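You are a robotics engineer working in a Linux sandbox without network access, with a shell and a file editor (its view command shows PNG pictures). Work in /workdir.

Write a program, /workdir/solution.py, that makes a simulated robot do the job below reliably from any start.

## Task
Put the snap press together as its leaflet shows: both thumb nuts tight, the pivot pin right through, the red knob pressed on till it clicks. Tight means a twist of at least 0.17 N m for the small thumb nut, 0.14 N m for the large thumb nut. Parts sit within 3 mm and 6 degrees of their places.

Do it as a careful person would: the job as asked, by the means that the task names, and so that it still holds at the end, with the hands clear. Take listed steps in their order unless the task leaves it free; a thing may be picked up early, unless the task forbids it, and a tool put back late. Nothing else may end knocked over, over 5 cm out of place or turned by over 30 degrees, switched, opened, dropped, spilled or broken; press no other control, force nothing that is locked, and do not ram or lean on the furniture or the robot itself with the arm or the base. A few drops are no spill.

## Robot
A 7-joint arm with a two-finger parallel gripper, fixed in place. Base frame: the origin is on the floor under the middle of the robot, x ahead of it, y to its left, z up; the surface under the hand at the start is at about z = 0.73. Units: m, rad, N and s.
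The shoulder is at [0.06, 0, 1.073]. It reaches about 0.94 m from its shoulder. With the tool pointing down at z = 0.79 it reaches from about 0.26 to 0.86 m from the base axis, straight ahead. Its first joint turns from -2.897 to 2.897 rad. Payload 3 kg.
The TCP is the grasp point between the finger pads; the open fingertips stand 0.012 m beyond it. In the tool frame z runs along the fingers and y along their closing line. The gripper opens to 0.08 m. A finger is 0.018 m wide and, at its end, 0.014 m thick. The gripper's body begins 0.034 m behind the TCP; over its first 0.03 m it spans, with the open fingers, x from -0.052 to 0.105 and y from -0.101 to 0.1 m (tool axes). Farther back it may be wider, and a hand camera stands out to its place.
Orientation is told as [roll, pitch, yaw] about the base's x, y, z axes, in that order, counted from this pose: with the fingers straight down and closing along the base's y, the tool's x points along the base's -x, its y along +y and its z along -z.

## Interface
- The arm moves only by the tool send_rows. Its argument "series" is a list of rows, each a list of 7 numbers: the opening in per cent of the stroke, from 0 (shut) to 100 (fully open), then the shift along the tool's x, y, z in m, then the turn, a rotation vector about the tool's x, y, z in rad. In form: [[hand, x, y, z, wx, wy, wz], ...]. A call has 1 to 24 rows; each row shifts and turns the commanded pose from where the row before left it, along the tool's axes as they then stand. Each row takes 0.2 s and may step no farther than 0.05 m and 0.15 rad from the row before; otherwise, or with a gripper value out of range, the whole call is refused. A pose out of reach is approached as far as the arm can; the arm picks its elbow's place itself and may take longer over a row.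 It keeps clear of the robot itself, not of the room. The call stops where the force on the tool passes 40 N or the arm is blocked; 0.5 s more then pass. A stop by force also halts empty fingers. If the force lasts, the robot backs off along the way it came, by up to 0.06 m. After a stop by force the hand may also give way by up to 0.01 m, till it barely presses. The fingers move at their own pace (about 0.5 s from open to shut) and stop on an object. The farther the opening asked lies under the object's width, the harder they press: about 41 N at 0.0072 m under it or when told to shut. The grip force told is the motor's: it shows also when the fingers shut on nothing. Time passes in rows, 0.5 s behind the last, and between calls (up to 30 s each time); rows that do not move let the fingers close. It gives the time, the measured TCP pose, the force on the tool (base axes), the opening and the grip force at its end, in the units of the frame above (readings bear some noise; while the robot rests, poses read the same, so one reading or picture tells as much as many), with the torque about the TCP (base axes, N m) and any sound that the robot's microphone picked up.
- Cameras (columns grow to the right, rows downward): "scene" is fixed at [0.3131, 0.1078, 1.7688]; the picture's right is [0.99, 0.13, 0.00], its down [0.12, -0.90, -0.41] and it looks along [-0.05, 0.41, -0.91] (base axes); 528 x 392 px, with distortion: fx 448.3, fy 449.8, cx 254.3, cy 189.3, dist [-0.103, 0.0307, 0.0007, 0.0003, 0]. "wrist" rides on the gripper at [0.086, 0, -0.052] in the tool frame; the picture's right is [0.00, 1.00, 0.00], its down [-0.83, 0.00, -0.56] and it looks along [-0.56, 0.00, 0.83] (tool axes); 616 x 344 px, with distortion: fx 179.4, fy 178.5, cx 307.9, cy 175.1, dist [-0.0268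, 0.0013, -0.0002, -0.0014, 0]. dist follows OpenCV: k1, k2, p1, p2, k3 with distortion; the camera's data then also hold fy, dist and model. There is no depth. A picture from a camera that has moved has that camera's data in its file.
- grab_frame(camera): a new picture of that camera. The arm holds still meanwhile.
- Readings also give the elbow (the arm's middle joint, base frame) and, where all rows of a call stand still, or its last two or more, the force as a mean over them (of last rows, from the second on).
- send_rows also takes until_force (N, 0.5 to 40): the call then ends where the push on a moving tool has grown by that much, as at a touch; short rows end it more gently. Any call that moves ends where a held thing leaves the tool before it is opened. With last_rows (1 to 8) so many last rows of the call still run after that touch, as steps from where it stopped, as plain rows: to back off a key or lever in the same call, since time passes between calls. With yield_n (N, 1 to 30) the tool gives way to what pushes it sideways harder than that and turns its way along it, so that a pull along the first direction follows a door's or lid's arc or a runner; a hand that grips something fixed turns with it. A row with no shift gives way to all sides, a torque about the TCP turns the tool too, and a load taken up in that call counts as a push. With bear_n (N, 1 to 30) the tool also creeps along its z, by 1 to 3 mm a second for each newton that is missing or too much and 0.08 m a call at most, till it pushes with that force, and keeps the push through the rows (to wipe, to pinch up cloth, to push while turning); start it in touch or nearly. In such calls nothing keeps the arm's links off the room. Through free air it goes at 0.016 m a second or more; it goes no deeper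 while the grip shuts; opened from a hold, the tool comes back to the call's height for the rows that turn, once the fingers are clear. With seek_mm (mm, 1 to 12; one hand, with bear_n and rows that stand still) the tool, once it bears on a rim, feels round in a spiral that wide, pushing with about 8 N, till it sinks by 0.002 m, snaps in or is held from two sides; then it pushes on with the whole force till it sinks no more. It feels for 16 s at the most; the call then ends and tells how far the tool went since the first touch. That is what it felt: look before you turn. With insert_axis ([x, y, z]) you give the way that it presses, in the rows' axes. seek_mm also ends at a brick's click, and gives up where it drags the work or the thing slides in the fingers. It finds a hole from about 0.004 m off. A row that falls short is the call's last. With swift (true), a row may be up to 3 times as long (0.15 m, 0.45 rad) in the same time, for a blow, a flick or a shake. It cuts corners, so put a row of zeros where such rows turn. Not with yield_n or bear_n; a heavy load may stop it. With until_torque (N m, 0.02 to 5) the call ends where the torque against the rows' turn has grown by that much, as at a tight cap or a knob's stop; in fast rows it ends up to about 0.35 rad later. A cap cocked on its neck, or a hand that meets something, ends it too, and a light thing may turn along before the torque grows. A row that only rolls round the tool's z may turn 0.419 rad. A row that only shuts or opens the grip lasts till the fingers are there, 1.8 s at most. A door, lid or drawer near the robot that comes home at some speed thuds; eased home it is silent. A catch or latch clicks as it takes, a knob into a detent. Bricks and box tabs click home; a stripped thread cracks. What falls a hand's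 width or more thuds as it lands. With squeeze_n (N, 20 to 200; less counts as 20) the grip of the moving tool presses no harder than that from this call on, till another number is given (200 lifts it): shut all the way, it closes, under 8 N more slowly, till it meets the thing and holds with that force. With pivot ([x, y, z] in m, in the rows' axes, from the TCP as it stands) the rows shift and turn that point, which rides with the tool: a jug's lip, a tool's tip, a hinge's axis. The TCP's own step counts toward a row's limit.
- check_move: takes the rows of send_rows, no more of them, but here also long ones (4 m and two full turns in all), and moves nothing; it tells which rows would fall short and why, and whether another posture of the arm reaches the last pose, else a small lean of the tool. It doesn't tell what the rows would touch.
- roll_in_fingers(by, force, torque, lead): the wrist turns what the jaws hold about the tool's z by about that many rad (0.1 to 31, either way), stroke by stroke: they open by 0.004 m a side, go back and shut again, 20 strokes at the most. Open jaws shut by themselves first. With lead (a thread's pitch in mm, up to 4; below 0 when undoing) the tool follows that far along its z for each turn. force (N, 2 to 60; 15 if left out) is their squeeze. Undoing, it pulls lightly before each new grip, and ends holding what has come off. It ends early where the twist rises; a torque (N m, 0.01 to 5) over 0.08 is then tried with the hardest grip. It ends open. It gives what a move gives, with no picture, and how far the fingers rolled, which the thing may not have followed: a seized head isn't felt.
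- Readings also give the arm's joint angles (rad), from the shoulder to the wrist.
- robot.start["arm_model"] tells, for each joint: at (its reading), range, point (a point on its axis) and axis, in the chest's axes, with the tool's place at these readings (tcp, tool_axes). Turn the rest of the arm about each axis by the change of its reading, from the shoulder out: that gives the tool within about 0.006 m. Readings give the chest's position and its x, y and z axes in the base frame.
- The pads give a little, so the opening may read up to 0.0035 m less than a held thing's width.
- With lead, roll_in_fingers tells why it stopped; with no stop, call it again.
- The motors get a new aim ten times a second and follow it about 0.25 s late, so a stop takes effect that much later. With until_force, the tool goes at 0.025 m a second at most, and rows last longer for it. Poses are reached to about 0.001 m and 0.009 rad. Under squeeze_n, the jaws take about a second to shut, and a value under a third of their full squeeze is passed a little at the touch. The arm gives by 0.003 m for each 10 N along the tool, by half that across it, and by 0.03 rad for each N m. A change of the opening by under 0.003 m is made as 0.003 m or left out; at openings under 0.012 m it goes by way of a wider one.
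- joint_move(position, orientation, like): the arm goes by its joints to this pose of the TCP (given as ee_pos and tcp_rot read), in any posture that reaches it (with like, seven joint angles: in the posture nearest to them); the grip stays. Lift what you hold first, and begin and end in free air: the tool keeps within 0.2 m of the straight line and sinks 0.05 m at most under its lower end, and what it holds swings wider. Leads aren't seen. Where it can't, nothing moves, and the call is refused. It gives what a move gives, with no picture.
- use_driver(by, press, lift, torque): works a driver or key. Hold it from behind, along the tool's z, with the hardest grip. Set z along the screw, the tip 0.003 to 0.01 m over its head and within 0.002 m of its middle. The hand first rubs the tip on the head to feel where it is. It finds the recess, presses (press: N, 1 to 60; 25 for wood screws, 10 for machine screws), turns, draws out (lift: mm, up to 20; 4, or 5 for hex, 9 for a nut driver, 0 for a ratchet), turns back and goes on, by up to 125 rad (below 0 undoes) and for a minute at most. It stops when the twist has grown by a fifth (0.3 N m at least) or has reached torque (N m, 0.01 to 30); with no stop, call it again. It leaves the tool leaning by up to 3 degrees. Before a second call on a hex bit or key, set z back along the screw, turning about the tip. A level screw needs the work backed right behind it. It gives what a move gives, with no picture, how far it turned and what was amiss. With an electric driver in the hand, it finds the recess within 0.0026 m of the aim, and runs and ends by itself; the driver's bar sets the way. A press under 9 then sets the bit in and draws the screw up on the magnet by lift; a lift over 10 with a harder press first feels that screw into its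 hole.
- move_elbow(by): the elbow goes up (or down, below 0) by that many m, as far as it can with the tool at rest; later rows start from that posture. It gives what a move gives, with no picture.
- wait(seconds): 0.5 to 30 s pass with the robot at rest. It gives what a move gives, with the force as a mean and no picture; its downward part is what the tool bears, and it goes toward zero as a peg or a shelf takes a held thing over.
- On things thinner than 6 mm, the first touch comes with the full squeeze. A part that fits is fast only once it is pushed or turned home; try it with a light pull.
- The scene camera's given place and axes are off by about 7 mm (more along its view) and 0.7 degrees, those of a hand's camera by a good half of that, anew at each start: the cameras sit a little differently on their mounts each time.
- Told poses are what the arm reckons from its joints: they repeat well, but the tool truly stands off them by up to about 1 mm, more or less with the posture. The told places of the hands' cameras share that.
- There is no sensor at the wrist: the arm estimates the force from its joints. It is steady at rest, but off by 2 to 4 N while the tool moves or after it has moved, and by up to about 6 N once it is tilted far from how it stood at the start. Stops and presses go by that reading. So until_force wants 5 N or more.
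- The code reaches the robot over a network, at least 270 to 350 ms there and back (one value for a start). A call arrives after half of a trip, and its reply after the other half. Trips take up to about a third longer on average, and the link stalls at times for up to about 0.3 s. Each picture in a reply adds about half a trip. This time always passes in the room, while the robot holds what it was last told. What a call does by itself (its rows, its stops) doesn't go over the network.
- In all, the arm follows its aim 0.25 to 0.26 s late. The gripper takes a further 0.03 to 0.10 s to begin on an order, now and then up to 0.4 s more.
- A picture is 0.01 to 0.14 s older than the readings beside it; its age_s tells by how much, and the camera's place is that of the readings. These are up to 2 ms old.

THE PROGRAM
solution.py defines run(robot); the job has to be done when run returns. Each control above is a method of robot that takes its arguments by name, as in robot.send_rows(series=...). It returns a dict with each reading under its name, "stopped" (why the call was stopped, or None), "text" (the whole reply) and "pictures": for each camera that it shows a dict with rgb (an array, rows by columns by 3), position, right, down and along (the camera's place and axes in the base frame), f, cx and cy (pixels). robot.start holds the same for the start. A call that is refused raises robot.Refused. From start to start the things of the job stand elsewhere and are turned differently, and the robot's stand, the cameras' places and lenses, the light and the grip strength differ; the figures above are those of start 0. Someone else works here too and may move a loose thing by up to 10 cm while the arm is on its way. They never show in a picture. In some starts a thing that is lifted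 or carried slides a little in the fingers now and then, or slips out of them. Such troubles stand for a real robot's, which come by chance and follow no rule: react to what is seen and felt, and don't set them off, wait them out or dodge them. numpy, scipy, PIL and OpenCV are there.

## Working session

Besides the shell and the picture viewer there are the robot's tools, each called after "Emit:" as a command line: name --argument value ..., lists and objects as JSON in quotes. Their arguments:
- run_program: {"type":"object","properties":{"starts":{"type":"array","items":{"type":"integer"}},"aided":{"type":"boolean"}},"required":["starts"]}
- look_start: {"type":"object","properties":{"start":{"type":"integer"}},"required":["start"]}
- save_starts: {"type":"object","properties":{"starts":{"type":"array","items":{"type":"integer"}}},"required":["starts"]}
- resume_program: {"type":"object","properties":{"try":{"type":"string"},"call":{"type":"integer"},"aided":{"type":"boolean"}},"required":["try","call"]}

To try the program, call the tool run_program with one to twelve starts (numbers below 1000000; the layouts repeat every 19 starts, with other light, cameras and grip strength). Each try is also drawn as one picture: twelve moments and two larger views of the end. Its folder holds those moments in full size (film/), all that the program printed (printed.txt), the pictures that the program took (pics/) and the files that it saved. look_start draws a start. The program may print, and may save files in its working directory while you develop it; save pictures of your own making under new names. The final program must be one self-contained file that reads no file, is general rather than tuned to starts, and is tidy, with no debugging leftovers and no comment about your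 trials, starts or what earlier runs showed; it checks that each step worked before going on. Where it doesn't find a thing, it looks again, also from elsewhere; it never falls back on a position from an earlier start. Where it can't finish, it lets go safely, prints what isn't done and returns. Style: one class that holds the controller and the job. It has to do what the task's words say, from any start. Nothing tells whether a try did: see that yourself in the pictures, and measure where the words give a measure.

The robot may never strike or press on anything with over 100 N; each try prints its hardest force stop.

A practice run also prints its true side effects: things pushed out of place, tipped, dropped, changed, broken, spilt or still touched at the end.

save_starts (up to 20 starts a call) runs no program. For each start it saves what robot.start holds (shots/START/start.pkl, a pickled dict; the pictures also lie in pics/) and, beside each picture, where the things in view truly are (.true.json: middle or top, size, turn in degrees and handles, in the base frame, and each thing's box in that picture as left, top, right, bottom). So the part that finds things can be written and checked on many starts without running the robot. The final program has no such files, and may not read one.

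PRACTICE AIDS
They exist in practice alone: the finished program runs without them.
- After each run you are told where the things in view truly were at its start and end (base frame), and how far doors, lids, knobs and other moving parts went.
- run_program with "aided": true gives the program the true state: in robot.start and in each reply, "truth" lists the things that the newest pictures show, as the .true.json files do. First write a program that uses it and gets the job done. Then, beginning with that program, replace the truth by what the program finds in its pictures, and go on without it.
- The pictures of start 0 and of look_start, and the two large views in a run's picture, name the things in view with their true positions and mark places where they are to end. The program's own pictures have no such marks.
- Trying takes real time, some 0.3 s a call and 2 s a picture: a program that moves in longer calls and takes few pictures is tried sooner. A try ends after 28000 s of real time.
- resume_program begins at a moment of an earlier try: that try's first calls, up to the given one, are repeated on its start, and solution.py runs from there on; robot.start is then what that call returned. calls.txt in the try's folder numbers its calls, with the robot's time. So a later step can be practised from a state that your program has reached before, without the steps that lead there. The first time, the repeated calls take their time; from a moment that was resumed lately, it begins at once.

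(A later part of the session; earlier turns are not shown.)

```bash
cd /workdir && sed -n 520,680p src/e_job.py; cat tail.py; cat x5.py
```

```text
            raise self.lose(part, frame[:3, 3], 'is not where it was')
        self.strayed.remove(part.name)
        self.note(part, upright if top_is_up(view, part, upright) else turned_over(part, upright))
        return self.place_of(part)[2, 2] * frame[2, 2] > 0

    def fit(self, part):
        self.check_ends(part)
        if not self.is_seated(part) or part is KNOB and not self.clicked:
            route = self.prepare(part)
            self.pick(part, route)
            self.clicked = False
            self.insert(part, route)
            if part is LEVER:
                self.follow([shifted(self.tool, 0.0005 * self.seat_of(part)[:3, 0])])
                self.advance(shifted(self.command, -part.hover * UP), 0.001, 5, 0.001)
            if part is KNOB:
                self.press_on()
            self.let_go()
            self.inspect(part, self.look_beside(part) if part is LEVER else self.look())
            if not self.check_ends(part):
                raise RuntimeError(f'the {part.name} is upside down')
        self.fitted.append(part.name)

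    def push_through(self, pin):
        """Pushes the pin on with the shut fingers till its head is felt to meet the fork."""
        seat = self.seat_of(pin)
        home = tool_pose(apply(seat, BEHIND_PIN) + 0.004 * UP, turn_of(self.place_of(BASE))[2] + np.pi / 2)
        self.opening = 0
        self.travel(shifted(home, -0.016 * seat[:3, 2]))
        left = self.advance(home, 0.001, 10, 0.004)
        self.nudge(-0.008 * seat[:3, 2])
        self.nudge(0.035 * UP)
        if abs(left) > 0.002:
            raise RuntimeError(f'the {pin.name} is not right through')
        self.fastened.append(pin.name)

    def rolled(self, by, rate):
        count = int(abs(by) / rate) + 1
        return [self.command @ flat(0, 0, 0, by * (i + 1) / count) for i in range(count)]

    def reach_round(self, nut, height, gap, error):
        """Brings the open fingers round the nut, their tips so high over its seat; gives how far they can roll."""
        self.opening = nut.widths[0] + gap
        place = apply(self.seat_of(nut), (height + FINGERTIP) * UP)
        start, sweep = widest_stroke(place, self.opening, self.room(self.obstacles(nut)))
        self.travel(shifted(start, error + 0.012 * UP))
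        self.advance(shifted(start, error), 0.003, 7)
        return sweep

    def run_down(self, nut, height, angle, error):
        """Turns the nut by the angle in quick strokes with a light grip."""
        sweep = self.reach_round(nut, height, GAP, error)
        forth = [self.command] + self.rolled(sweep, 0.4)
        poses = forth + forth[-1:] * 2 + forth[::-1] + forth[:1] * 2
        openings = [nut.widths[0] - 0.004] * (len(forth) + 2) + [self.opening] * (len(forth) + 2)
        count = int(angle / sweep) + 1
        self.follow(poses * count, openings * count)

    def resists(self, sweep, torque, strokes):
        """Makes slow strokes with the full grip, so many at the most; tells whether the torque stopped two of them."""
        start, opening, stops = self.command, self.opening, 0
        for _ in range(strokes):
            self.set_fingers(0)
            stopped = self.follow(self.rolled(min(sweep, 0.7), 0.04), until_torque=torque)
            stops += 'torque' in (stopped or '')
            self.set_fingers(opening)
            self.glide(start)
            if stops == 2:
                return True
        return False

    def wrench(self, nut, error):
        """Draws a nut that is snug well over the tight twist, or as far as the pads hold; tells whether it did."""
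        sweep = self.reach_round(nut, NUT_HEIGHT / 2, GAP / 2, error)
        return self.resists(sweep, SNUG, 6) and (self.resists(sweep, TIGHT, 6) or self.resists(sweep, SNUG, 5))

    def tighten(self, nut):
        """Runs the nut down till it is seen to be on its seat, or all but so and to sink no more, and draws it tight."""
        before = np.inf
        for _ in range(10):
            proud, error = self.inspect(nut, self.look())
            stalled, before = before - 0.0003 < proud < 0.003, proud
            feed = np.clip(proud + 0.0005, 0.0005, 0.002)
            self.run_down(nut, NUT_HEIGHT + max(proud - feed, 0) - 0.0028, 2 * np.pi * feed / nut.pitch, error)
            tight = (proud < feed or stalled) and self.wrench(nut, error)
            self.nudge(0.035 * UP)
            if tight and self.inspect(nut, self.look())[0] < (0.003 if stalled else 0.001):
                self.fastened.append(nut.name)
                return
        raise RuntimeError(f'the {nut.name} does not get tight')

    # ------------------------------------------------------------ the whole job

    def undone(self):
        """The (method, part) steps that are still to do, in the leaflet's order."""
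        steps = []
        for part in LEAFLET_ORDER:
            if part.name not in self.fitted:
                steps.append((self.fit, part))
            if (part.pitch or part is PIN) and part.name not in self.fastened:
                steps.append((self.tighten if part.pitch else self.push_through, part))
        return steps

    def work(self):
        if BASE.name not in self.things:
            self.survey()
        while missing := [part for part in SEARCH_ORDER if part.name not in self.things]:
            self.find(missing[0])
        for part in self.loose():
            self.make_room(part)
        for step, part in self.undone():
            step(part)

    def recover(self):
        """Frees the hand after a setback, and checks that no loosely set part has been knocked off."""
        if part := self.held:
            self.set_down(self.origin)
            self.lose(part, apply(self.origin, part.middle), 'has been put back')
        else:
            self.set_fingers(max(self.width, 0.02) + GAP if self.opening < self.width else self.opening)
            self.nudge(0.05 * UP)
        for part, next_on in (SPRING, RAM), (LEVER, KNOB):
            if part.name in self.fitted and next_on.name not in self.fitted:
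                self.inspect(part, self.look_beside(part))

    def withdraw(self):
        """Lets go of anything held, low down, and takes the hand clear of the press."""
        if self.held:
            with suppress(RuntimeError):
                self.advance(shifted(self.command, -0.3 * UP), 0.004, 6)
        if self.held:
            self.let_go()
        self.nudge(UP * max(self.ground + 0.3 - self.command[2, 3], 0.001))

    def build(self):
        setbacks = Counter()
        while sum(setbacks.values()) < SETBACKS and max(setbacks.values(), default=0) < SAME_SETBACKS:
            try:
                if setbacks:
                    self.recover()
                self.work()
                break
            except (RuntimeError, self.robot.Refused) as setback:
                print(f'Setback: {setback}')
                setbacks[str(setback)] += 1
                self.shunned.append(self.tool)
        self.withdraw()
        undone = [f'{step.__name__} the {part.name}'.replace('_', ' ') for step, part in self.undone()]
        print(f'Not done: {", ".join(undone)}.' if undone else 'The press is put together.')


def run(robot):
    PressBuilder(robot).build()


# ================================================================ development only
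import os, pickle, time, functools
np.set_printoptions(precision=2, suppress=True, linewidth=170)
LOG = open('log.txt', 'w'); JOINTS = open('joints.txt', 'w'); TILES = []; ME = [None]; NCALL = [0]
ALL = {p.name: p for p in (BASE, LEAFLET, STAND, *LEAFLET_ORDER)}
def log(*a): print(*a, file=LOG, flush=True)
def print(*a, **k): __import__('builtins').print(*a, **{'file': LOG, 'flush': True, **k})
def fmt(M): return f'{(M[:3,3]*1000).round(2)}{np.degrees(turn_of(M)).round(1)}'
def inp(M):
    me = ME[0]
    return fmt(invert(me.place_of(BASE)) @ M) if me and 'base' in me.things else fmt(M)
def tile(view, items, text, size=300):
    px = np.vstack([project(view, apply(F, S.edges[:, :3])) for S, F in items[:1]])
    if not len(px): return
    lo = np.maximum(px.min(0) - 14, 0).astype(int); hi = np.minimum(px.max(0) + 14, view.image.shape[1::-1]).astype(int)
    im = np.clip(view.image[lo[1]:hi[1], lo[0]:hi[0], ::-1] * 1.3, 0, 255).astype(np.uint8)
    if im.size == 0: return
    k = size / max(im.shape[:2]); im = cv2.resize(im, None, fx=k, fy=k, interpolation=cv2.INTER_CUBIC)
    for p in outline(view, *items[0], items[1:])[1]:
        q = (p - lo + .5) * k - .5; cv2.circle(im, (int(q[0] * 8), int(q[1] * 8)), 5, (255, 0, 255), -1, cv2.LINE_AA, 3)
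    out = np.zeros((size, size, 3), np.uint8); out[:min(size, im.shape[0]), :min(size, im.shape[1])] = im[:size, :size]
    cv2.putText(out, text, (2, 12), 0, 0.42, (0, 255, 255), 1); os.makedirs('tiles', exist_ok=True)
    TILES.append(0); cv2.imwrite(f'tile_{NCALL[0]:04d}_{len(TILES):03d}.jpg', out)
_fit_pose, _search, _colour_fit, _fit_edges = fit_pose, search, colour_fit, fit_edges; QUIET = [0]
def fit_pose(views, part, frame, spreads, known=(), *a, **k):
    F, s = _fit_pose(views, part, frame, spreads, known, *a, **k)
    if not QUIET[0]:
        T = ME[0].tool[:3, :3]; d = (apply(F, part.middle) - apply(frame, part.middle)) @ T * 1000
        r = np.degrees(turn_of(F @ invert(frame)) @ T)
        log(f'    fit {part.name} s={s:.2f} d(tool)={d} r={r.round(1)} -> {inp(F)}')
        tile(views[-1], [(part, F), *known], f'{NCALL[0]} {part.name} {s:.2f}')
    return F, s
_refit = refit
def refit(view, part, frame, spreads, shifts, known, axes, tip=0.0):
    QUIET[0] += 1; t = time.process_time()
    s0 = _fit_pose([view], part, frame, spreads, known, (2, 1.5, 1.5), axes)[1]
    F, s = _refit(view, part, frame, spreads, shifts, known, axes, tip); QUIET[0] -= 1
    d = (apply(F, part.middle) - apply(frame, part.middle)) @ axes * 1000; r = np.degrees(turn_of(F @ invert(frame)) @ axes)
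    log(f'    refit {part.name} s={s:.2f}' + (f' MOVED from {s0:.2f}' if s != s0 else '') + f' d={d} r={r.round(1)} -> {inp(F)} {time.process_time()-t:.1f}s')
    tile(view, [(part, F), *known], f'{NCALL[0]} {part.name} {s:.2f}')
    return F, s
def fit_edges(views, part, place, spreads, *a, **k):
    v, s = _fit_edges(views, part, place, spreads, *a, **k)
    if len(spreads) == 3: log(f'    register {s:.2f}', (-v @ ME[0].place_of(BASE)[:3, :3] * 1000).round(1))
    if len(spreads) > 6: log(f'    bundle {s:.2f}', (v * 1000).round(1))
    return v, s
def colour_fit(*a):
    c = _colour_fit(*a)
    if not QUIET[0]: log(f'    colour {c:.2f}')
    return c
TRUTH = {}
def versus(part, F):
    t = TRUTH.get(part.name)
    if t is None or F is None: return ''
    return f" TRUE off={(apply(F, part.middle) - t['centre']) * 1000} tilt {np.degrees(np.arccos(np.clip(F[2, 2], -1, 1))):.0f}/{t['tilt']} at {apply(invert(ME[0].place_of(BASE)), t['centre']) * 1000 if 'base' in ME[0].things else ''}"
def quietly(f):
    def g(views, part, *a):
        QUIET[0] += 1; t = time.process_time()
        try: m, F = f(views, part, *a)
        finally: QUIET[0] -= 1
        log(f'    {f.__name__} {part.name} {m:.2f} {inp(F) if F is not None else None} {time.process_time()-t:.1f}s{versus(part, F)}'); return m, F
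    return g
search, rummage = quietly(search), quietly(rummage)
class Spy:
    def __init__(s, robot): s.robot = robot; s.start = robot.start; s.Refused = robot.Refused
    def __getattr__(s, name):
        def call(**k):
            NCALL[0] += 1
            try: r = getattr(s.robot, name)(**k)
            except Exception as e: log('  REFUSED', name, str(e)[:300]); raise
            if r.get('time_s', 0) > 3200: raise SystemExit('time cap')
            tr = r.get('truth') or []
            TRUTH.update({t['name']: t for t in (tr['things'] if isinstance(tr, dict) else tr)})
            if name == 'grab_frame':
                p = r['pictures'][k['camera']]
                pickle.dump((state(ME[0], True), {a: b for a, b in p.items() if a != 'rgb'}, r.get('truth')), open(f'look_{NCALL[0]:04d}.pkl', 'wb'))
                return r
            o = {a: b for a, b in k.items() if a != 'series'}
            if name == 'send_rows':
                print(NCALL[0], *r['ee_pos'], *r['tcp_rot'], *[l.split('[')[1].strip(']').replace(',', '') for l in r['text'].split('\n') if l.startswith('joint angles')], int('out of reach' in r['text']), file=JOINTS, flush=True)
            if 'ee_pos' in r and name != 'wait':
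                T = pose(r['ee_pos'], Rotation.from_euler('xyz', r['tcp_rot']).as_matrix() @ FINGERS_DOWN)
                me = ME[0]; P = invert(me.place_of(BASE)) if me and 'base' in me.things else np.eye(4)
                odd = [l for l in r['text'].split('\n') if l.split(':')[0] not in ('stops so far', 'hardest press of base, trunk or arm so far', 'mean force',"joints allow a turn about the tool's z of",'time_s','ee_pos','tcp_rot','contact_force','torque','width','finger_force','joint angles','elbow','chest position','chest axes')]
                log(f"  #{NCALL[0]} t{r['time_s']:.0f} {name if name != 'send_rows' else len(k['series'])} {o or ''} p={apply(P, T[:3,3])*1000} F={(P[:3,:3] @ r['contact_force']).round(1)} Tz={r['torque'][2]:.2f} w={r['width']*1000:.1f}/{r['finger_force']:.0f} {(r['stopped'] or '').split('; the commanded pose now')[0].replace('the force on the tool changed by as much as was asked','TOUCH')} {' '.join(l for l in odd if l != r['stopped'] and l != 'stopped: %s' % r['stopped'])[:400]}")
            return r
        return call
def state(me, small=False):
    d = {k: v for k, v in vars(me).items() if k != 'robot' and not (small and k == 'clutter')}
    d['things'] = {n: f for n, (p, f) in me.things.items()}; d['held'] = me.held and me.held.name
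    return d
def save(me, label):
    pickle.dump((NCALL[0], state(me)), open(f'state_{NCALL[0]:04d}.pkl', 'wb')); log(f'== {label} state {NCALL[0]}')
def restore(me, blob):
    NCALL[0], d = pickle.loads(blob); vars(me).update(d)
    me.things = {n: (ALL[n], f) for n, f in d['things'].items()}; me.held = d['held'] and ALL[d['held']]
def wrap(name):
    f = getattr(PressBuilder, name)
    @functools.wraps(f)
    def g(me, *a, **k):
        t = time.process_time(); label = name + ' ' + ' '.join(getattr(x, 'name', '') for x in a)
        if name in SAVED: save(me, label)
        try: r = f(me, *a, **k)
        except RuntimeError as e: log(' !!', label, e); raise
        if name == 'check_ends' and not r: log(f'== ENDS {a[0].name} turned')
        if name == 'track': log(f'    track {a[0].name}{versus(a[0], r)}')
        if name == 'inspect': log(f'    seat {a[0].name}{versus(a[0], me.place_of(a[0]))}')
        if name in ('advance', 'inspect'): log(f'    {name} -> {1000*(r if name == "advance" else r[0]):.1f}')
        if hasattr(r, 'hold'):
            l = np.degrees(length(tool_angles(r.goal @ r.hold)[0])); h = np.degrees(tool_angles(invert(me.place_of(BASE)) @ r.goal @ r.hold)[1]) - 90
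            log(f' {label}: cost {r.cost:.2f} w{r.width*1000:.0f} hold {r.hold[:3,3]*1000} goal {inp(r.goal)} lean {l:.0f} heading {h:.0f} ({time.process_time()-t:.1f}s)')
        return r
    setattr(PressBuilder, name, g)
SAVED = 'tighten', 'fit', 'find', 'press_on', 'push_through', 'recover', 'park', 'roll_over', 'fetch'
for _n in SAVED + ('plan', 'parking', 'advance', 'inspect', 'work', 'track', 'check_ends'):
    if hasattr(PressBuilder, _n): wrap(_n)
def begin(robot):
    me = ME[0] = PressBuilder.__new__(PressBuilder)
    if BLOB: me.robot = Spy(robot); restore(me, BLOB); ('ee_pos' in robot.start) and me.take_in(robot.start); vars(me).setdefault('command', me.tool); vars(me).setdefault('shunned', []); vars(me).setdefault('strayed', set())
    else: me.__init__(Spy(robot))
    return me
SETBACKS = 30
def run(robot):
    me = begin(robot)
    rng = np.random.default_rng(int(robot.start['pictures']['wrist']['rgb'].sum()) if robot.start.get('pictures') else 0)
    drops = {p.name for p in LEAFLET_ORDER} - set(DONE)
    plain = PressBuilder.follow
    def follow(self, poses, openings=None, **options):
        if self.held and self.held.name in drops and len(poses) > 7 and not options:
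            drops.remove(self.held.name)
            k = int(rng.integers(1, min(len(poses) - 4, 17)))
            log(f'== DROP {self.held.name} from {inp(poses[k + 1])}')
            return plain(self, poses[:k + 3] + [poses[k + 2]] * 4, [0] * k + [self.held_width + 0.012] * 4 + [0] * 3)
        return plain(self, poses, openings, **options)
    PressBuilder.follow = follow
    def tighten(self, nut):
        proud, error = self.inspect(nut)
        self.run_down(nut, NUT_HEIGHT + max(proud - 0.002, 0) - 0.0036, 8, error); self.nudge(0.035 * UP); self.inspect(nut)
        self.fastened.append(nut.name)
    PressBuilder.tighten = tighten
    try: me.build()
    finally: save(me, 'end')
DONE = []
```

Emit:
run_program --starts '[72,73,74,75,76,58]'

```text
start 72: the program ran to its end; ended at 896 s after 426 calls; force stops 0; side effects: none; picture: runs/027_start72/film.png
truly, at the start (base frame, m): die holder middle [0.232, 0.518, 0.74], turned -169.0 degrees; lower die middle [0.432, 0.736, 0.741], turned 160.0 degrees; hem guide middle [0.1, 0.591, 0.743], turned 135.0 degrees; press head middle [0.301, 0.7, 0.774], turned 107.0 degrees; return spring middle [0.713, 0.286, 0.743], turned -175.0 degrees; press ram middle [0.525, 0.35, 0.772], turned 127.0 degrees; press lever middle [0.573, 0.377, 0.745], turned -38.0 degrees; pivot pin middle [0.663, 0.411, 0.76], turned -47.0 degrees; small thumb nut middle [0.411, 0.479, 0.739], turned -42.0 degrees; large thumb nut middle [0.46, 0.384, 0.739], turned -67.0 degrees; palm knob middle [0.497, 0.271, 0.743], turned 97.0 degrees
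truly, at the end (base frame, m): die holder middle [0.488, 0.538, 0.754], turned 71.0 degrees; hem guide middle [0.524, 0.573, 0.757], turned -44.0 degrees; press head middle [0.446, 0.58, 0.854], turned -45.0 degrees; return spring middle [0.488, 0.538, 0.85], turned -157.0 degrees; press ram middle [0.488, 0.538, 0.833], turned 143.0 degrees; press lever middle [0.5, 0.526, 0.889], turned -45.0 degrees; pivot pin middle [0.443, 0.575, 0.886], turned -45.0 degrees; small thumb nut middle [0.528, 0.577, 0.765], turned -113.0 degrees; large thumb nut middle [0.407, 0.619, 0.847], turned -51.0 degrees; palm knob middle [0.552, 0.474, 0.905], turned -173.0 degrees; tool stand middle [0.645, 0.429, 0.753], turned -47.0 degrees; snap press leaflet middle [0.635, 0.734, 0.863], turned -45.0 degrees; cone seat middle [0.772, 0.26, 0.735], turned -45.0 degrees; cone seat middle [0.836, 0.324, 0.735], turned -45.0 degrees

start 73: the program ran to its end; ended at 1135 s after 435 calls; force stops 0; side effects: none; picture: runs/027_start73/film.png
truly, at the start (base frame, m): die holder middle [0.248, 0.508, 0.74], turned 13.0 degrees; lower die middle [0.514, 0.412, 0.741], turned 48.0 degrees; hem guide middle [0.294, 0.616, 0.743], turned 162.0 degrees; press head middle [0.158, 0.609, 0.774], turned -37.0 degrees; return spring middle [0.644, 0.475, 0.743], turned 32.0 degrees; press ram middle [0.53, 0.632, 0.772], turned 139.0 degrees; press lever middle [0.748, 0.453, 0.745], turned -43.0 degrees; pivot pin middle [0.711, 0.396, 0.76], turned -41.0 degrees; small thumb nut middle [0.405, 0.441, 0.739], turned 87.0 degrees; large thumb nut middle [0.372, 0.383, 0.739], turned -6.0 degrees; palm knob middle [0.55, 0.316, 0.743], turned -168.0 degrees
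truly, at the end (base frame, m): die holder middle [0.523, 0.503, 0.754], turned -61.0 degrees; lower die middle [0.524, 0.503, 0.764], turned 76.0 degrees; hem guide middle [0.56, 0.539, 0.757], turned -45.0 degrees; press head middle [0.48, 0.545, 0.854], turned -45.0 degrees; return spring middle [0.522, 0.502, 0.851], turned 30.0 degrees; press ram middle [0.523, 0.502, 0.834], turned 83.0 degrees; press lever middle [0.554, 0.643, 0.745], turned -22.0 degrees; pivot pin middle [0.711, 0.396, 0.76], turned -41.0 degrees; small thumb nut middle [0.563, 0.542, 0.765], turned -83.0 degrees; large thumb nut middle [0.442, 0.583, 0.847], turned 39.0 degrees; palm knob middle [0.55, 0.316, 0.743], turned -168.0 degrees; snap press leaflet middle [0.701, 0.683, 0.863], turned -44.0 degrees; tool stand middle [0.691, 0.413, 0.753], turned -41.0 degrees

start 74: the program ran to its end; ended at 974 s after 443 calls; force stops 0; side effects: none; picture: runs/027_start74/film.png
truly, at the start (base frame, m): die holder middle [0.34, 0.791, 0.74], turned 27.0 degrees; lower die middle [0.439, 0.667, 0.741], turned -171.0 degrees; hem guide middle [0.315, 0.671, 0.743], turned -35.0 degrees; press head middle [0.315, 0.49, 0.774], turned 151.0 degrees; return spring middle [0.707, 0.337, 0.743], turned -49.0 degrees; press ram middle [0.621, 0.428, 0.772], turned -104.0 degrees; press lever middle [0.695, 0.493, 0.745], turned 86.0 degrees; pivot pin middle [0.846, 0.37, 0.76], turned -22.0 degrees; small thumb nut middle [0.487, 0.464, 0.739], turned 146.0 degrees; large thumb nut middle [0.469, 0.321, 0.739], turned 40.0 degrees; palm knob middle [0.458, 0.398, 0.743], turned -178.0 degrees
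truly, at the end (base frame, m): die holder middle [0.594, 0.502, 0.754], turned -153.0 degrees; lower die middle [0.595, 0.502, 0.764], turned -111.0 degrees; press head middle [0.552, 0.545, 0.855], turned -45.0 degrees; return spring middle [0.595, 0.502, 0.85], turned 11.0 degrees; press ram middle [0.595, 0.502, 0.833], turned -73.0 degrees; press lever middle [0.606, 0.49, 0.889], turned -45.0 degrees; pivot pin middle [0.549, 0.54, 0.887], turned -45.0 degrees; small thumb nut middle [0.634, 0.542, 0.765], turned 79.0 degrees; large thumb nut middle [0.513, 0.583, 0.847], turned 162.0 degrees; palm knob middle [0.658, 0.438, 0.904], turned -134.0 degrees; tool stand middle [0.822, 0.38, 0.753], turned -22.0 degrees; snap press leaflet middle [0.742, 0.699, 0.863], turned -45.0 degrees; cone seat middle [0.878, 0.225, 0.735], turned -45.0 degrees; cone seat middle [0.942, 0.288, 0.735], turned -45.0 degrees

start 75: the program ran to its end; ended at 1008 s after 459 calls; force stops 0; side effects: none; picture: runs/027_start75/film.png
truly, at the start (base frame, m): die holder middle [0.352, 0.738, 0.74], turned 44.0 degrees; lower die middle [0.62, 0.484, 0.741], turned -22.0 degrees; hem guide middle [0.214, 0.46, 0.743], turned 46.0 degrees; press head middle [0.123, 0.66, 0.774], turned -78.0 degrees; return spring middle [0.698, 0.263, 0.743], turned -157.0 degrees; press ram middle [0.623, 0.274, 0.772], turned -80.0 degrees; press lever middle [0.366, 0.531, 0.746], turned 6.0 degrees; pivot pin middle [0.741, 0.342, 0.76], turned -47.0 degrees; small thumb nut middle [0.335, 0.391, 0.739], turned -1.0 degrees; large thumb nut middle [0.411, 0.405, 0.739], turned -93.0 degrees; palm knob middle [0.383, 0.251, 0.743], turned -143.0 degrees
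truly, at the end (base frame, m): die holder middle [0.523, 0.502, 0.754], turned 103.0 degrees; hem guide middle [0.56, 0.539, 0.757], turned -45.0 degrees; press head middle [0.481, 0.545, 0.855], turned -45.0 degrees; return spring middle [0.524, 0.502, 0.85], turned -171.0 degrees; press ram middle [0.523, 0.502, 0.833], turned -49.0 degrees; press lever middle [0.536, 0.491, 0.889], turned -45.0 degrees; pivot pin middle [0.478, 0.539, 0.886], turned -45.0 degrees; small thumb nut middle [0.563, 0.542, 0.765], turned -34.0 degrees; large thumb nut middle [0.442, 0.583, 0.847], turned 138.0 degrees; palm knob middle [0.588, 0.439, 0.905], turned -69.0 degrees; snap press leaflet middle [0.707, 0.635, 0.863], turned -53.0 degrees; tool stand middle [0.722, 0.362, 0.753], turned -47.0 degrees; cone seat middle [0.808, 0.225, 0.735], turned -45.0 degrees; cone seat middle [0.871, 0.288, 0.735], turned -45.0 degrees

start 76: the program ran to its end; ended at 1051 s after 477 calls; force stops 0; side effects: none; picture: runs/027_start76/film.png
truly, at the start (base frame, m): die holder middle [0.079, 0.58, 0.74], turned 83.0 degrees; lower die middle [0.151, 0.618, 0.741], turned 105.0 degrees; hem guide middle [0.327, 0.443, 0.743], turned -38.0 degrees; press head middle [0.266, 0.725, 0.774], turned 175.0 degrees; return spring middle [0.664, 0.498, 0.743], turned 62.0 degrees; press ram middle [0.481, 0.715, 0.748], turned 109.0 degrees; press lever middle [0.478, 0.345, 0.745], turned 97.0 degrees; pivot pin middle [0.665, 0.365, 0.76], turned -56.0 degrees; small thumb nut middle [0.309, 0.596, 0.739], turned -137.0 degrees; large thumb nut middle [0.367, 0.519, 0.739], turned -19.0 degrees; palm knob middle [0.577, 0.486, 0.743], turned -60.0 degrees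; tool stand middle [0.651, 0.387, 0.753], turned -56.0 degrees
truly, at the end (base frame, m): die holder middle [0.488, 0.538, 0.754], turned -9.0 degrees; lower die middle [0.488, 0.538, 0.764], turned 105.0 degrees; hem guide middle [0.524, 0.574, 0.757], turned -45.0 degrees; press head middle [0.446, 0.58, 0.855], turned -45.0 degrees; return spring middle [0.488, 0.538, 0.85], turned 138.0 degrees; press ram middle [0.488, 0.537, 0.833], turned 104.0 degrees; press lever middle [0.5, 0.526, 0.889], turned -45.0 degrees; pivot pin middle [0.443, 0.575, 0.886], turned -45.0 degrees; small thumb nut middle [0.528, 0.577, 0.765], turned -100.0 degrees; large thumb nut middle [0.407, 0.619, 0.847], turned -77.0 degrees; palm knob middle [0.552, 0.473, 0.905], turned -30.0 degrees; tool stand middle [0.651, 0.388, 0.753], turned -57.0 degrees; snap press leaflet middle [0.627, 0.752, 0.863], turned -47.0 degrees; cone seat middle [0.772, 0.26, 0.735], turned -45.0 degrees; cone seat middle [0.836, 0.324, 0.735], turned -45.0 degrees

start 58: the program ran to its end; ended at 979 s after 433 calls; force stops 0; side effects: none; picture: runs/027_start58/film.png
truly, at the start (base frame, m): die holder middle [0.717, 0.227, 0.74], turned 112.0 degrees; lower die middle [0.495, 0.02, 0.741], turned -108.0 degrees; hem guide middle [0.547, 0.121, 0.743], turned -173.0 degrees; press head middle [0.599, 0.418, 0.774], turned 24.0 degrees; return spring middle [0.77, -0.131, 0.743], turned 149.0 degrees; press ram middle [0.586, -0.271, 0.772], turned 3.0 degrees; press lever middle [0.589, -0.14, 0.745], turned -76.0 degrees; pivot pin middle [0.685, -0.293, 0.76], turned -106.0 degrees; small thumb nut middle [0.548, 0.196, 0.739], turned -113.0 degrees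; large thumb nut middle [0.555, 0.013, 0.739], turned 112.0 degrees; palm knob middle [0.442, -0.212, 0.743], turned -117.0 degrees; cone holder middle [0.535, -0.46, 0.75], turned -90.0 degrees; tool stand middle [0.691, -0.268, 0.753], turned -106.0 degrees
truly, at the end (base frame, m): die holder middle [0.675, -0.015, 0.754], turned 161.0 degrees; hem guide middle [0.726, -0.015, 0.757], turned -90.0 degrees; press head middle [0.675, 0.045, 0.854], turned -90.0 degrees; press ram middle [0.675, -0.015, 0.833], turned -71.0 degrees; press lever middle [0.674, -0.031, 0.89], turned -90.0 degrees; pivot pin middle [0.67, 0.043, 0.886], turned -90.0 degrees; small thumb nut middle [0.731, -0.015, 0.765], turned -160.0 degrees; large thumb nut middle [0.675, 0.1, 0.847], turned 157.0 degrees; palm knob middle [0.674, -0.105, 0.905], turned -8.0 degrees; tool stand middle [0.691, -0.268, 0.753], turned -106.0 degrees; snap press leaflet middle [0.918, 0.01, 0.863], turned -90.0 degrees; cone seat middle [0.68, -0.412, 0.735], turned -90.0 degrees; cone seat middle [0.77, -0.412, 0.735], turned -90.0 degrees
```

```bash
cd /workdir; for d in runs/027_*; do echo "-- ${d#runs/027_} $(grep -E '^Setback|^Not done|^The press' $d/log.txt | cut -c1-110 | uniq -c | tr '\n' ';')"; done; grep -n -E '^==|^Setback' runs/027_start73/log.txt | tail -40
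```

```text
-- start58       1 Setback: the die holder slipped out of the fingers;      1 The press is put together.;
-- start72       1 The press is put together.;
-- start73       3 Setback: the press lever slipped out of the fingers;      6 Setback: the press lever lies where the hand cannot get at it;      1 Not done: fit the press lever, fit the pivot pin, push through the pivot pin, fit the palm knob.;
-- start74       1 The press is put together.;
-- start75       1 Setback: the die holder slipped out of the fingers;      1 Setback: the large thumb nut slipped out of the fingers;      1 The press is put together.;
-- start76       1 Setback: the press ram is not on its seat;      1 The press is put together.;
475:== find press lever state 324
482:== fit press lever state 333
488:== fetch press lever state 333
505:Setback: the press lever slipped out of the fingers
506:== recover  state 343
509:== find press lever state 345
515:== fit press lever state 354
519:== fetch press lever state 354
535:Setback: the press lever slipped out of the fingers
536:== recover  state 363
539:== find press lever state 365
545:== fit press lever state 374
549:== fetch press lever state 374
553:Setback: the press lever lies where the hand cannot get at it
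554:== recover  state 374
557:== find press lever state 376
564:== fit press lever state 386
568:== fetch press lever state 386
572:Setback: the press lever lies where the hand cannot get at it
573:== recover  state 386
576:== find press lever state 388
583:== fit press lever state 398
587:== fetch press lever state 398
591:Setback: the press lever lies where the hand cannot get at it
592:== recover  state 398
595:== find press lever state 400
602:== fit press lever state 410
606:== fetch press lever state 410
610:Setback: the press lever lies where the hand cannot get at it
611:== recover  state 410
614:== find press lever state 412
621:== fit press lever state 422
625:== fetch press lever state 422
629:Setback: the press lever lies where the hand cannot get at it
630:== recover  state 422
633:== find press lever state 424
640:== fit press lever state 434
644:== fetch press lever state 434
648:Setback: the press lever lies where the hand cannot get at it
651:== end state 435
```

View /workdir/runs/027_start73/film.png

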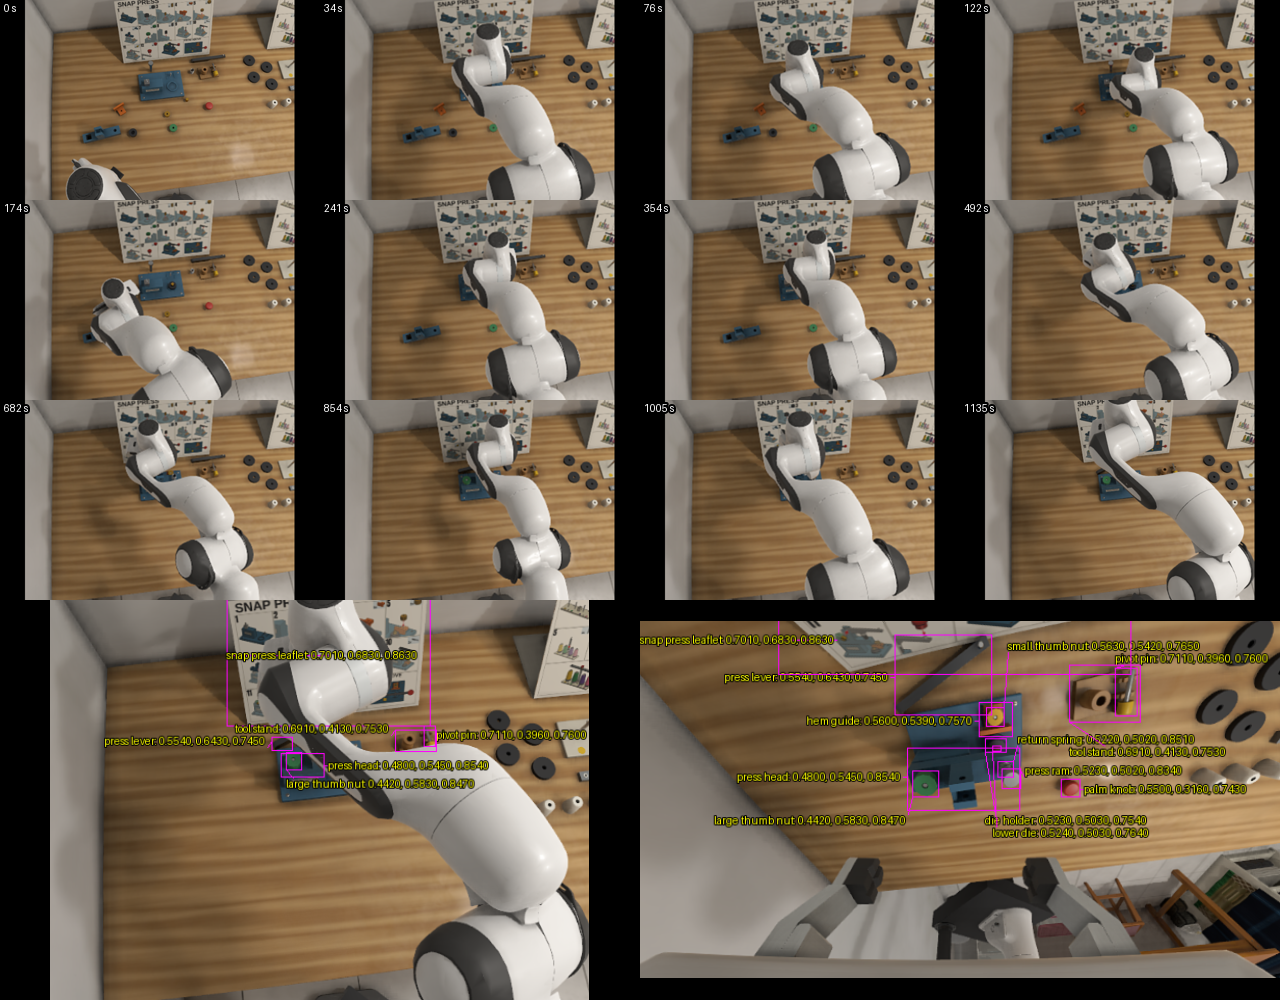

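```bash
cd /workdir && sed -n 445,553p runs/027_start73/log.txt | cut -c1-230
```

```text
    refit press ram s=0.76 d=[ 0.67  1.32 -0.26] r=[-0.  0.  0.] -> [ 1.12  1.29 61.7 ][ -0.    0.  -14.9] 0.2s
    colour 0.91
    seat press ram
    inspect -> -0.3
== fit press lever state 313
 plan press lever: cost 50.01 w14 hold [58.  0. 17.] goal [-59.86   0.05 146.95][-0.   1.7  0.1] lean 2 heading 90 (0.1s)
 parking press lever: cost 50.09 w14 hold [57.33  0.   17.63] goal [-273.08 -127.01   -0.42][ -0.  -0. -45.] lean 5 heading -315 (1.4s)
 plan press lever pivot pin: cost 50.01 w14 hold [58.  0. 17.] goal [-59.86   0.05 146.95][-0.   1.7  0.1] lean 2 heading 90 (0.1s)
 parking press lever pivot pin: cost 50.09 w14 hold [57.33  0.   17.63] goal [-273.08 -127.01   -0.42][ -0.  -0. -45.] lean 5 heading -315 (1.5s)
 parking press lever: cost 50.09 w14 hold [57.33  0.   17.63] goal [-273.08 -127.01   -0.42][ -0.  -0. -45.] lean 5 heading -315 (1.5s)
== fetch press lever state 313
  #314 t727 22  p=[265.99 123.57  75.13] F=[-0.8  0.6 -1.6] Tz=-0.09 w=17.0/0  
    fit press lever s=0.82 d(tool)=[-0.33  0.34  0.15] r=[ 0.  -0.   0.1] -> [118.68 122.15  -0.47][-0.   0.   1.8]
    colour 0.79
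    track press lever
  #317 t730 2  p=[265.99 124.27  60.83] F=[ 1.   1.8 -0.4] Tz=0.08 w=17.0/0  
  #318 t732 7 {'until_force': 7} p=[265.99 124.39  34.73] F=[-0.1  0.9 -2.1] Tz=0.05 w=17.0/0  
    advance -> 0.1
    fit press lever s=0.82 d(tool)=[ 0.07 -0.02 -0.3 ] r=[ 0.  -0.   0.1] -> [118.66 122.06  -0.23][-0.   0.   1.8]
    colour 0.88
    track press lever
  #321 t736 3  p=[266.13 124.39  34.93] F=[ 0.2  0.9 -2.2] Tz=0.04 w=6.9/44  
  #322 t738 3  p=[266.35 124.34  64.53] F=[ 0.9  0.5 -2.2] Tz=0.04 w=0.0/33 stopped in row 3: the held thing left the tool; the commanded pose is now the measured one 
 !! fetch press lever the press lever slipped out of the fingers
 !! fit press lever the press lever slipped out of the fingers
 !! work  the press lever slipped out of the fingers
Setback: the press lever slipped out of the fingers
== recover  state 322
  #323 t739 3  p=[266.42 124.27  64.43] F=[ 1.   0.4 -2.1] Tz=0.04 w=0.0/33  
  #324 t741 4  p=[266.63 123.95 113.83] F=[-0.2 -0.1 -2.5] Tz=0.15 w=0.0/33  
== find press lever state 324
  #325 t745 15  p=[172.81  22.93 163.3 ] F=[ 2.   0.1 -0.9] Tz=-0.04 w=79.8/0  
  #328 t752 19  p=[172.74  23.   169.3 ] F=[ 1.   0.7 -0.8] Tz=0.12 w=79.8/0  
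  #331 t758 19  p=[173.09  22.77 139.8 ] F=[ 0.2 -0.6 -1.2] Tz=0.05 w=79.8/0  
    colour 0.88
    search press lever 2.59 [124.6  131.93  -0.53][-0.  -0.  -1.5] 2.8s
    rummage press lever 2.33 [124.61 131.98  -0.57][ 0.  -0.1 -1.5] 12.9s
== fit press lever state 333
 plan press lever: cost 50.01 w14 hold [58.  0. 17.] goal [-59.86   0.05 146.95][-0.   1.7  0.1] lean 2 heading 90 (0.2s)
 parking press lever: cost 50.09 w14 hold [57.33  0.   17.63] goal [-273.08 -127.01   -0.42][ -0.  -0. -45.] lean 5 heading -315 (2.5s)
 plan press lever pivot pin: cost 50.01 w14 hold [58.  0. 17.] goal [-59.86   0.05 146.95][-0.   1.7  0.1] lean 2 heading 90 (0.2s)
 parking press lever pivot pin: cost 50.09 w14 hold [57.33  0.   17.63] goal [-273.08 -127.01   -0.42][ -0.  -0. -45.] lean 5 heading -315 (2.4s)
 parking press lever: cost 50.09 w14 hold [57.33  0.   17.63] goal [-273.08 -127.01   -0.42][ -0.  -0. -45.] lean 5 heading -315 (2.7s)
== fetch press lever state 333
  #334 t794 24  p=[276.11 116.15  70.44] F=[ 1.1  0.  -1. ] Tz=0.14 w=17.0/0  
    fit press lever s=0.92 d(tool)=[-0.33  0.18  0.16] r=[-0.   0.  -0.1] -> [124.33 132.08  -0.56][-0.   0.  -1.3]
    colour 0.81
    track press lever
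  #337 t797 1  p=[275.05 116.78  55.64] F=[-0.6 -0.4 -2.4] Tz=0.07 w=17.0/0  
  #338 t799 7 {'until_force': 7} p=[275.97 116.41  30.44] F=[ 1.6  0.3 -1.3] Tz=0.10 w=17.0/0  
    advance -> -0.7
    fit press lever s=0.74 d(tool)=[ 0.08 -0.24 -0.04] r=[-0.1 -0.  -0. ] -> [124.56 131.98  -0.45][-0.   0.1 -1.3]
    colour 0.87
    track press lever
  #341 t803 3  p=[275.9  116.48  30.64] F=[ 1.6  0.5 -1.4] Tz=0.06 w=6.8/44  
  #342 t804 3  p=[276.32 116.78  60.84] F=[-0.3  0.8 -4.3] Tz=0.00 w=6.9/44  
  #343 t807 24  p=[106.61  39.46 225.88] F=[ 1.8  0.  -0.9] Tz=0.11 w=0.0/34 stopped in row 12: the held thing left the tool; the commanded pose is now the measured one 
 !! fetch press lever the press lever slipped out of the fingers
 !! fit press lever the press lever slipped out of the fingers
 !! work  the press lever slipped out of the fingers
Setback: the press lever slipped out of the fingers
== recover  state 343
  #344 t809 3  p=[106.61  39.46 225.88] F=[ 1.3 -0.3 -0.8] Tz=0.09 w=0.0/34  
  #345 t810 4  p=[106.82  39.14 276.09] F=[-0.5  0.9  0.8] Tz=-0.06 w=0.0/34  
== find press lever state 345
  #346 t816 20  p=[ 35.71  10.75 196.8 ] F=[-0.   1.1 -1.1] Tz=-0.02 w=79.8/0  
  #349 t822 19  p=[ 35.5   10.82 198.2 ] F=[-0.3 -1.7 -1.4] Tz=0.08 w=79.8/0  
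  #352 t829 19  p=[ 35.85  10.33 205.7 ] F=[ 0.1  1.3 -1.5] Tz=-0.03 w=79.8/0  
    search press lever 2.55 [-137.89   97.69   -0.75][-0.  -0.   8.3] 2.8s
    rummage press lever 2.29 [-137.96   98.17   -1.42][ 0.5 -0.2  8.1] 8.5s
== fit press lever state 354
 plan press lever: cost 50.01 w14 hold [58.  0. 17.] goal [-59.86   0.05 146.95][-0.   1.7  0.1] lean 2 heading 90 (0.1s)
 parking press lever: cost 50.09 w14 hold [57.33 -0.   17.63] goal [-273.08 -127.01   -0.42][ -0.  -0. -45.] lean 5 heading -315 (1.4s)
 parking press lever: cost 50.09 w14 hold [57.33 -0.   17.63] goal [-273.08 -127.01   -0.42][ -0.  -0. -45.] lean 5 heading -315 (1.5s)
== fetch press lever state 354
  #355 t854 24  p=[ 12.79 109.72  73.64] F=[ 0.8  0.6 -0.9] Tz=0.14 w=16.8/0  
    fit press lever s=0.83 d(tool)=[-0.09  0.67  0.04] r=[ 0.   0.  -0.1] -> [-138.5    97.31   -0.79][-0.  -0.   8.3]
    colour 0.77
    track press lever
  #358 t857 2  p=[ 12.37 110.27  58.54] F=[ 2.5  0.8 -1.6] Tz=0.03 w=16.8/0  
  #359 t859 7 {'until_force': 7} p=[ 13.   110.19  34.04] F=[ 1.  -0.8 -2.6] Tz=0.09 w=16.8/0  
    advance -> 0.3
    fit press lever s=0.82 d(tool)=[ 0.01 -0.19 -0.33] r=[0.  0.  0.2] -> [-138.35   97.6    -0.49][-0.  -0.   8.2]
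    colour 0.76
    track press lever
  #362 t863 3  p=[ 12.86 110.04  33.54] F=[ 2.1 -1.1 -1.8] Tz=-0.03 w=6.9/44  
  #363 t864 3  p=[ 12.51 109.99  56.34] F=[-0.3 -0.4 -2. ] Tz=0.04 w=0.0/34 stopped in row 3: the held thing left the tool; the commanded pose is now the measured one 
 !! fetch press lever the press lever slipped out of the fingers
 !! fit press lever the press lever slipped out of the fingers
 !! work  the press lever slipped out of the fingers
Setback: the press lever slipped out of the fingers
== recover  state 363
  #364 t866 3  p=[ 12.51 109.99  56.44] F=[ 0.1 -0.3 -1.3] Tz=-0.03 w=0.0/34  
  #365 t867 4  p=[ 12.51 109.45 106.24] F=[ 0.5  0.1 -0.9] Tz=0.02 w=0.0/34  
== find press lever state 365
  #366 t872 17  p=[-55.1   32.31 199.99] F=[ 1.7  0.7 -1. ] Tz=-0.10 w=79.8/0  
  #369 t878 19  p=[-55.74  32.24 199.49] F=[ 0.  -0.6  0.7] Tz=0.00 w=79.8/0  
  #372 t885 19  p=[-55.52  32.03 198.59] F=[ 0.8  0.1 -1.8] Tz=-0.02 w=79.8/0  
    search press lever 2.54 [-146.66   91.72   -0.58][-0.   0.  22.8] 2.3s
    rummage press lever 2.36 [-146.77   91.97   -0.52][ 1.1  0.3 22.8] 8.3s
== fit press lever state 374
 plan press lever: cost 50.01 w14 hold [58.  0. 17.] goal [-59.86   0.05 146.95][-0.   1.7  0.1] lean 2 heading 90 (0.1s)
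 parking press lever: cost 50.09 w14 hold [57.33  0.   17.63] goal [-273.08 -127.01   -0.42][ -0.  -0. -45.] lean 5 heading -315 (1.4s)
 parking press lever: cost 50.09 w14 hold [57.33  0.   17.63] goal [-273.08 -127.01   -0.42][ -0.  -0. -45.] lean 5 heading -315 (1.3s)
== fetch press lever state 374
 !! fetch press lever the press lever lies where the hand cannot get at it
 !! fit press lever the press lever lies where the hand cannot get at it
 !! work  the press lever lies where the hand cannot get at it
Setback: the press lever lies where the hand cannot get at it
```

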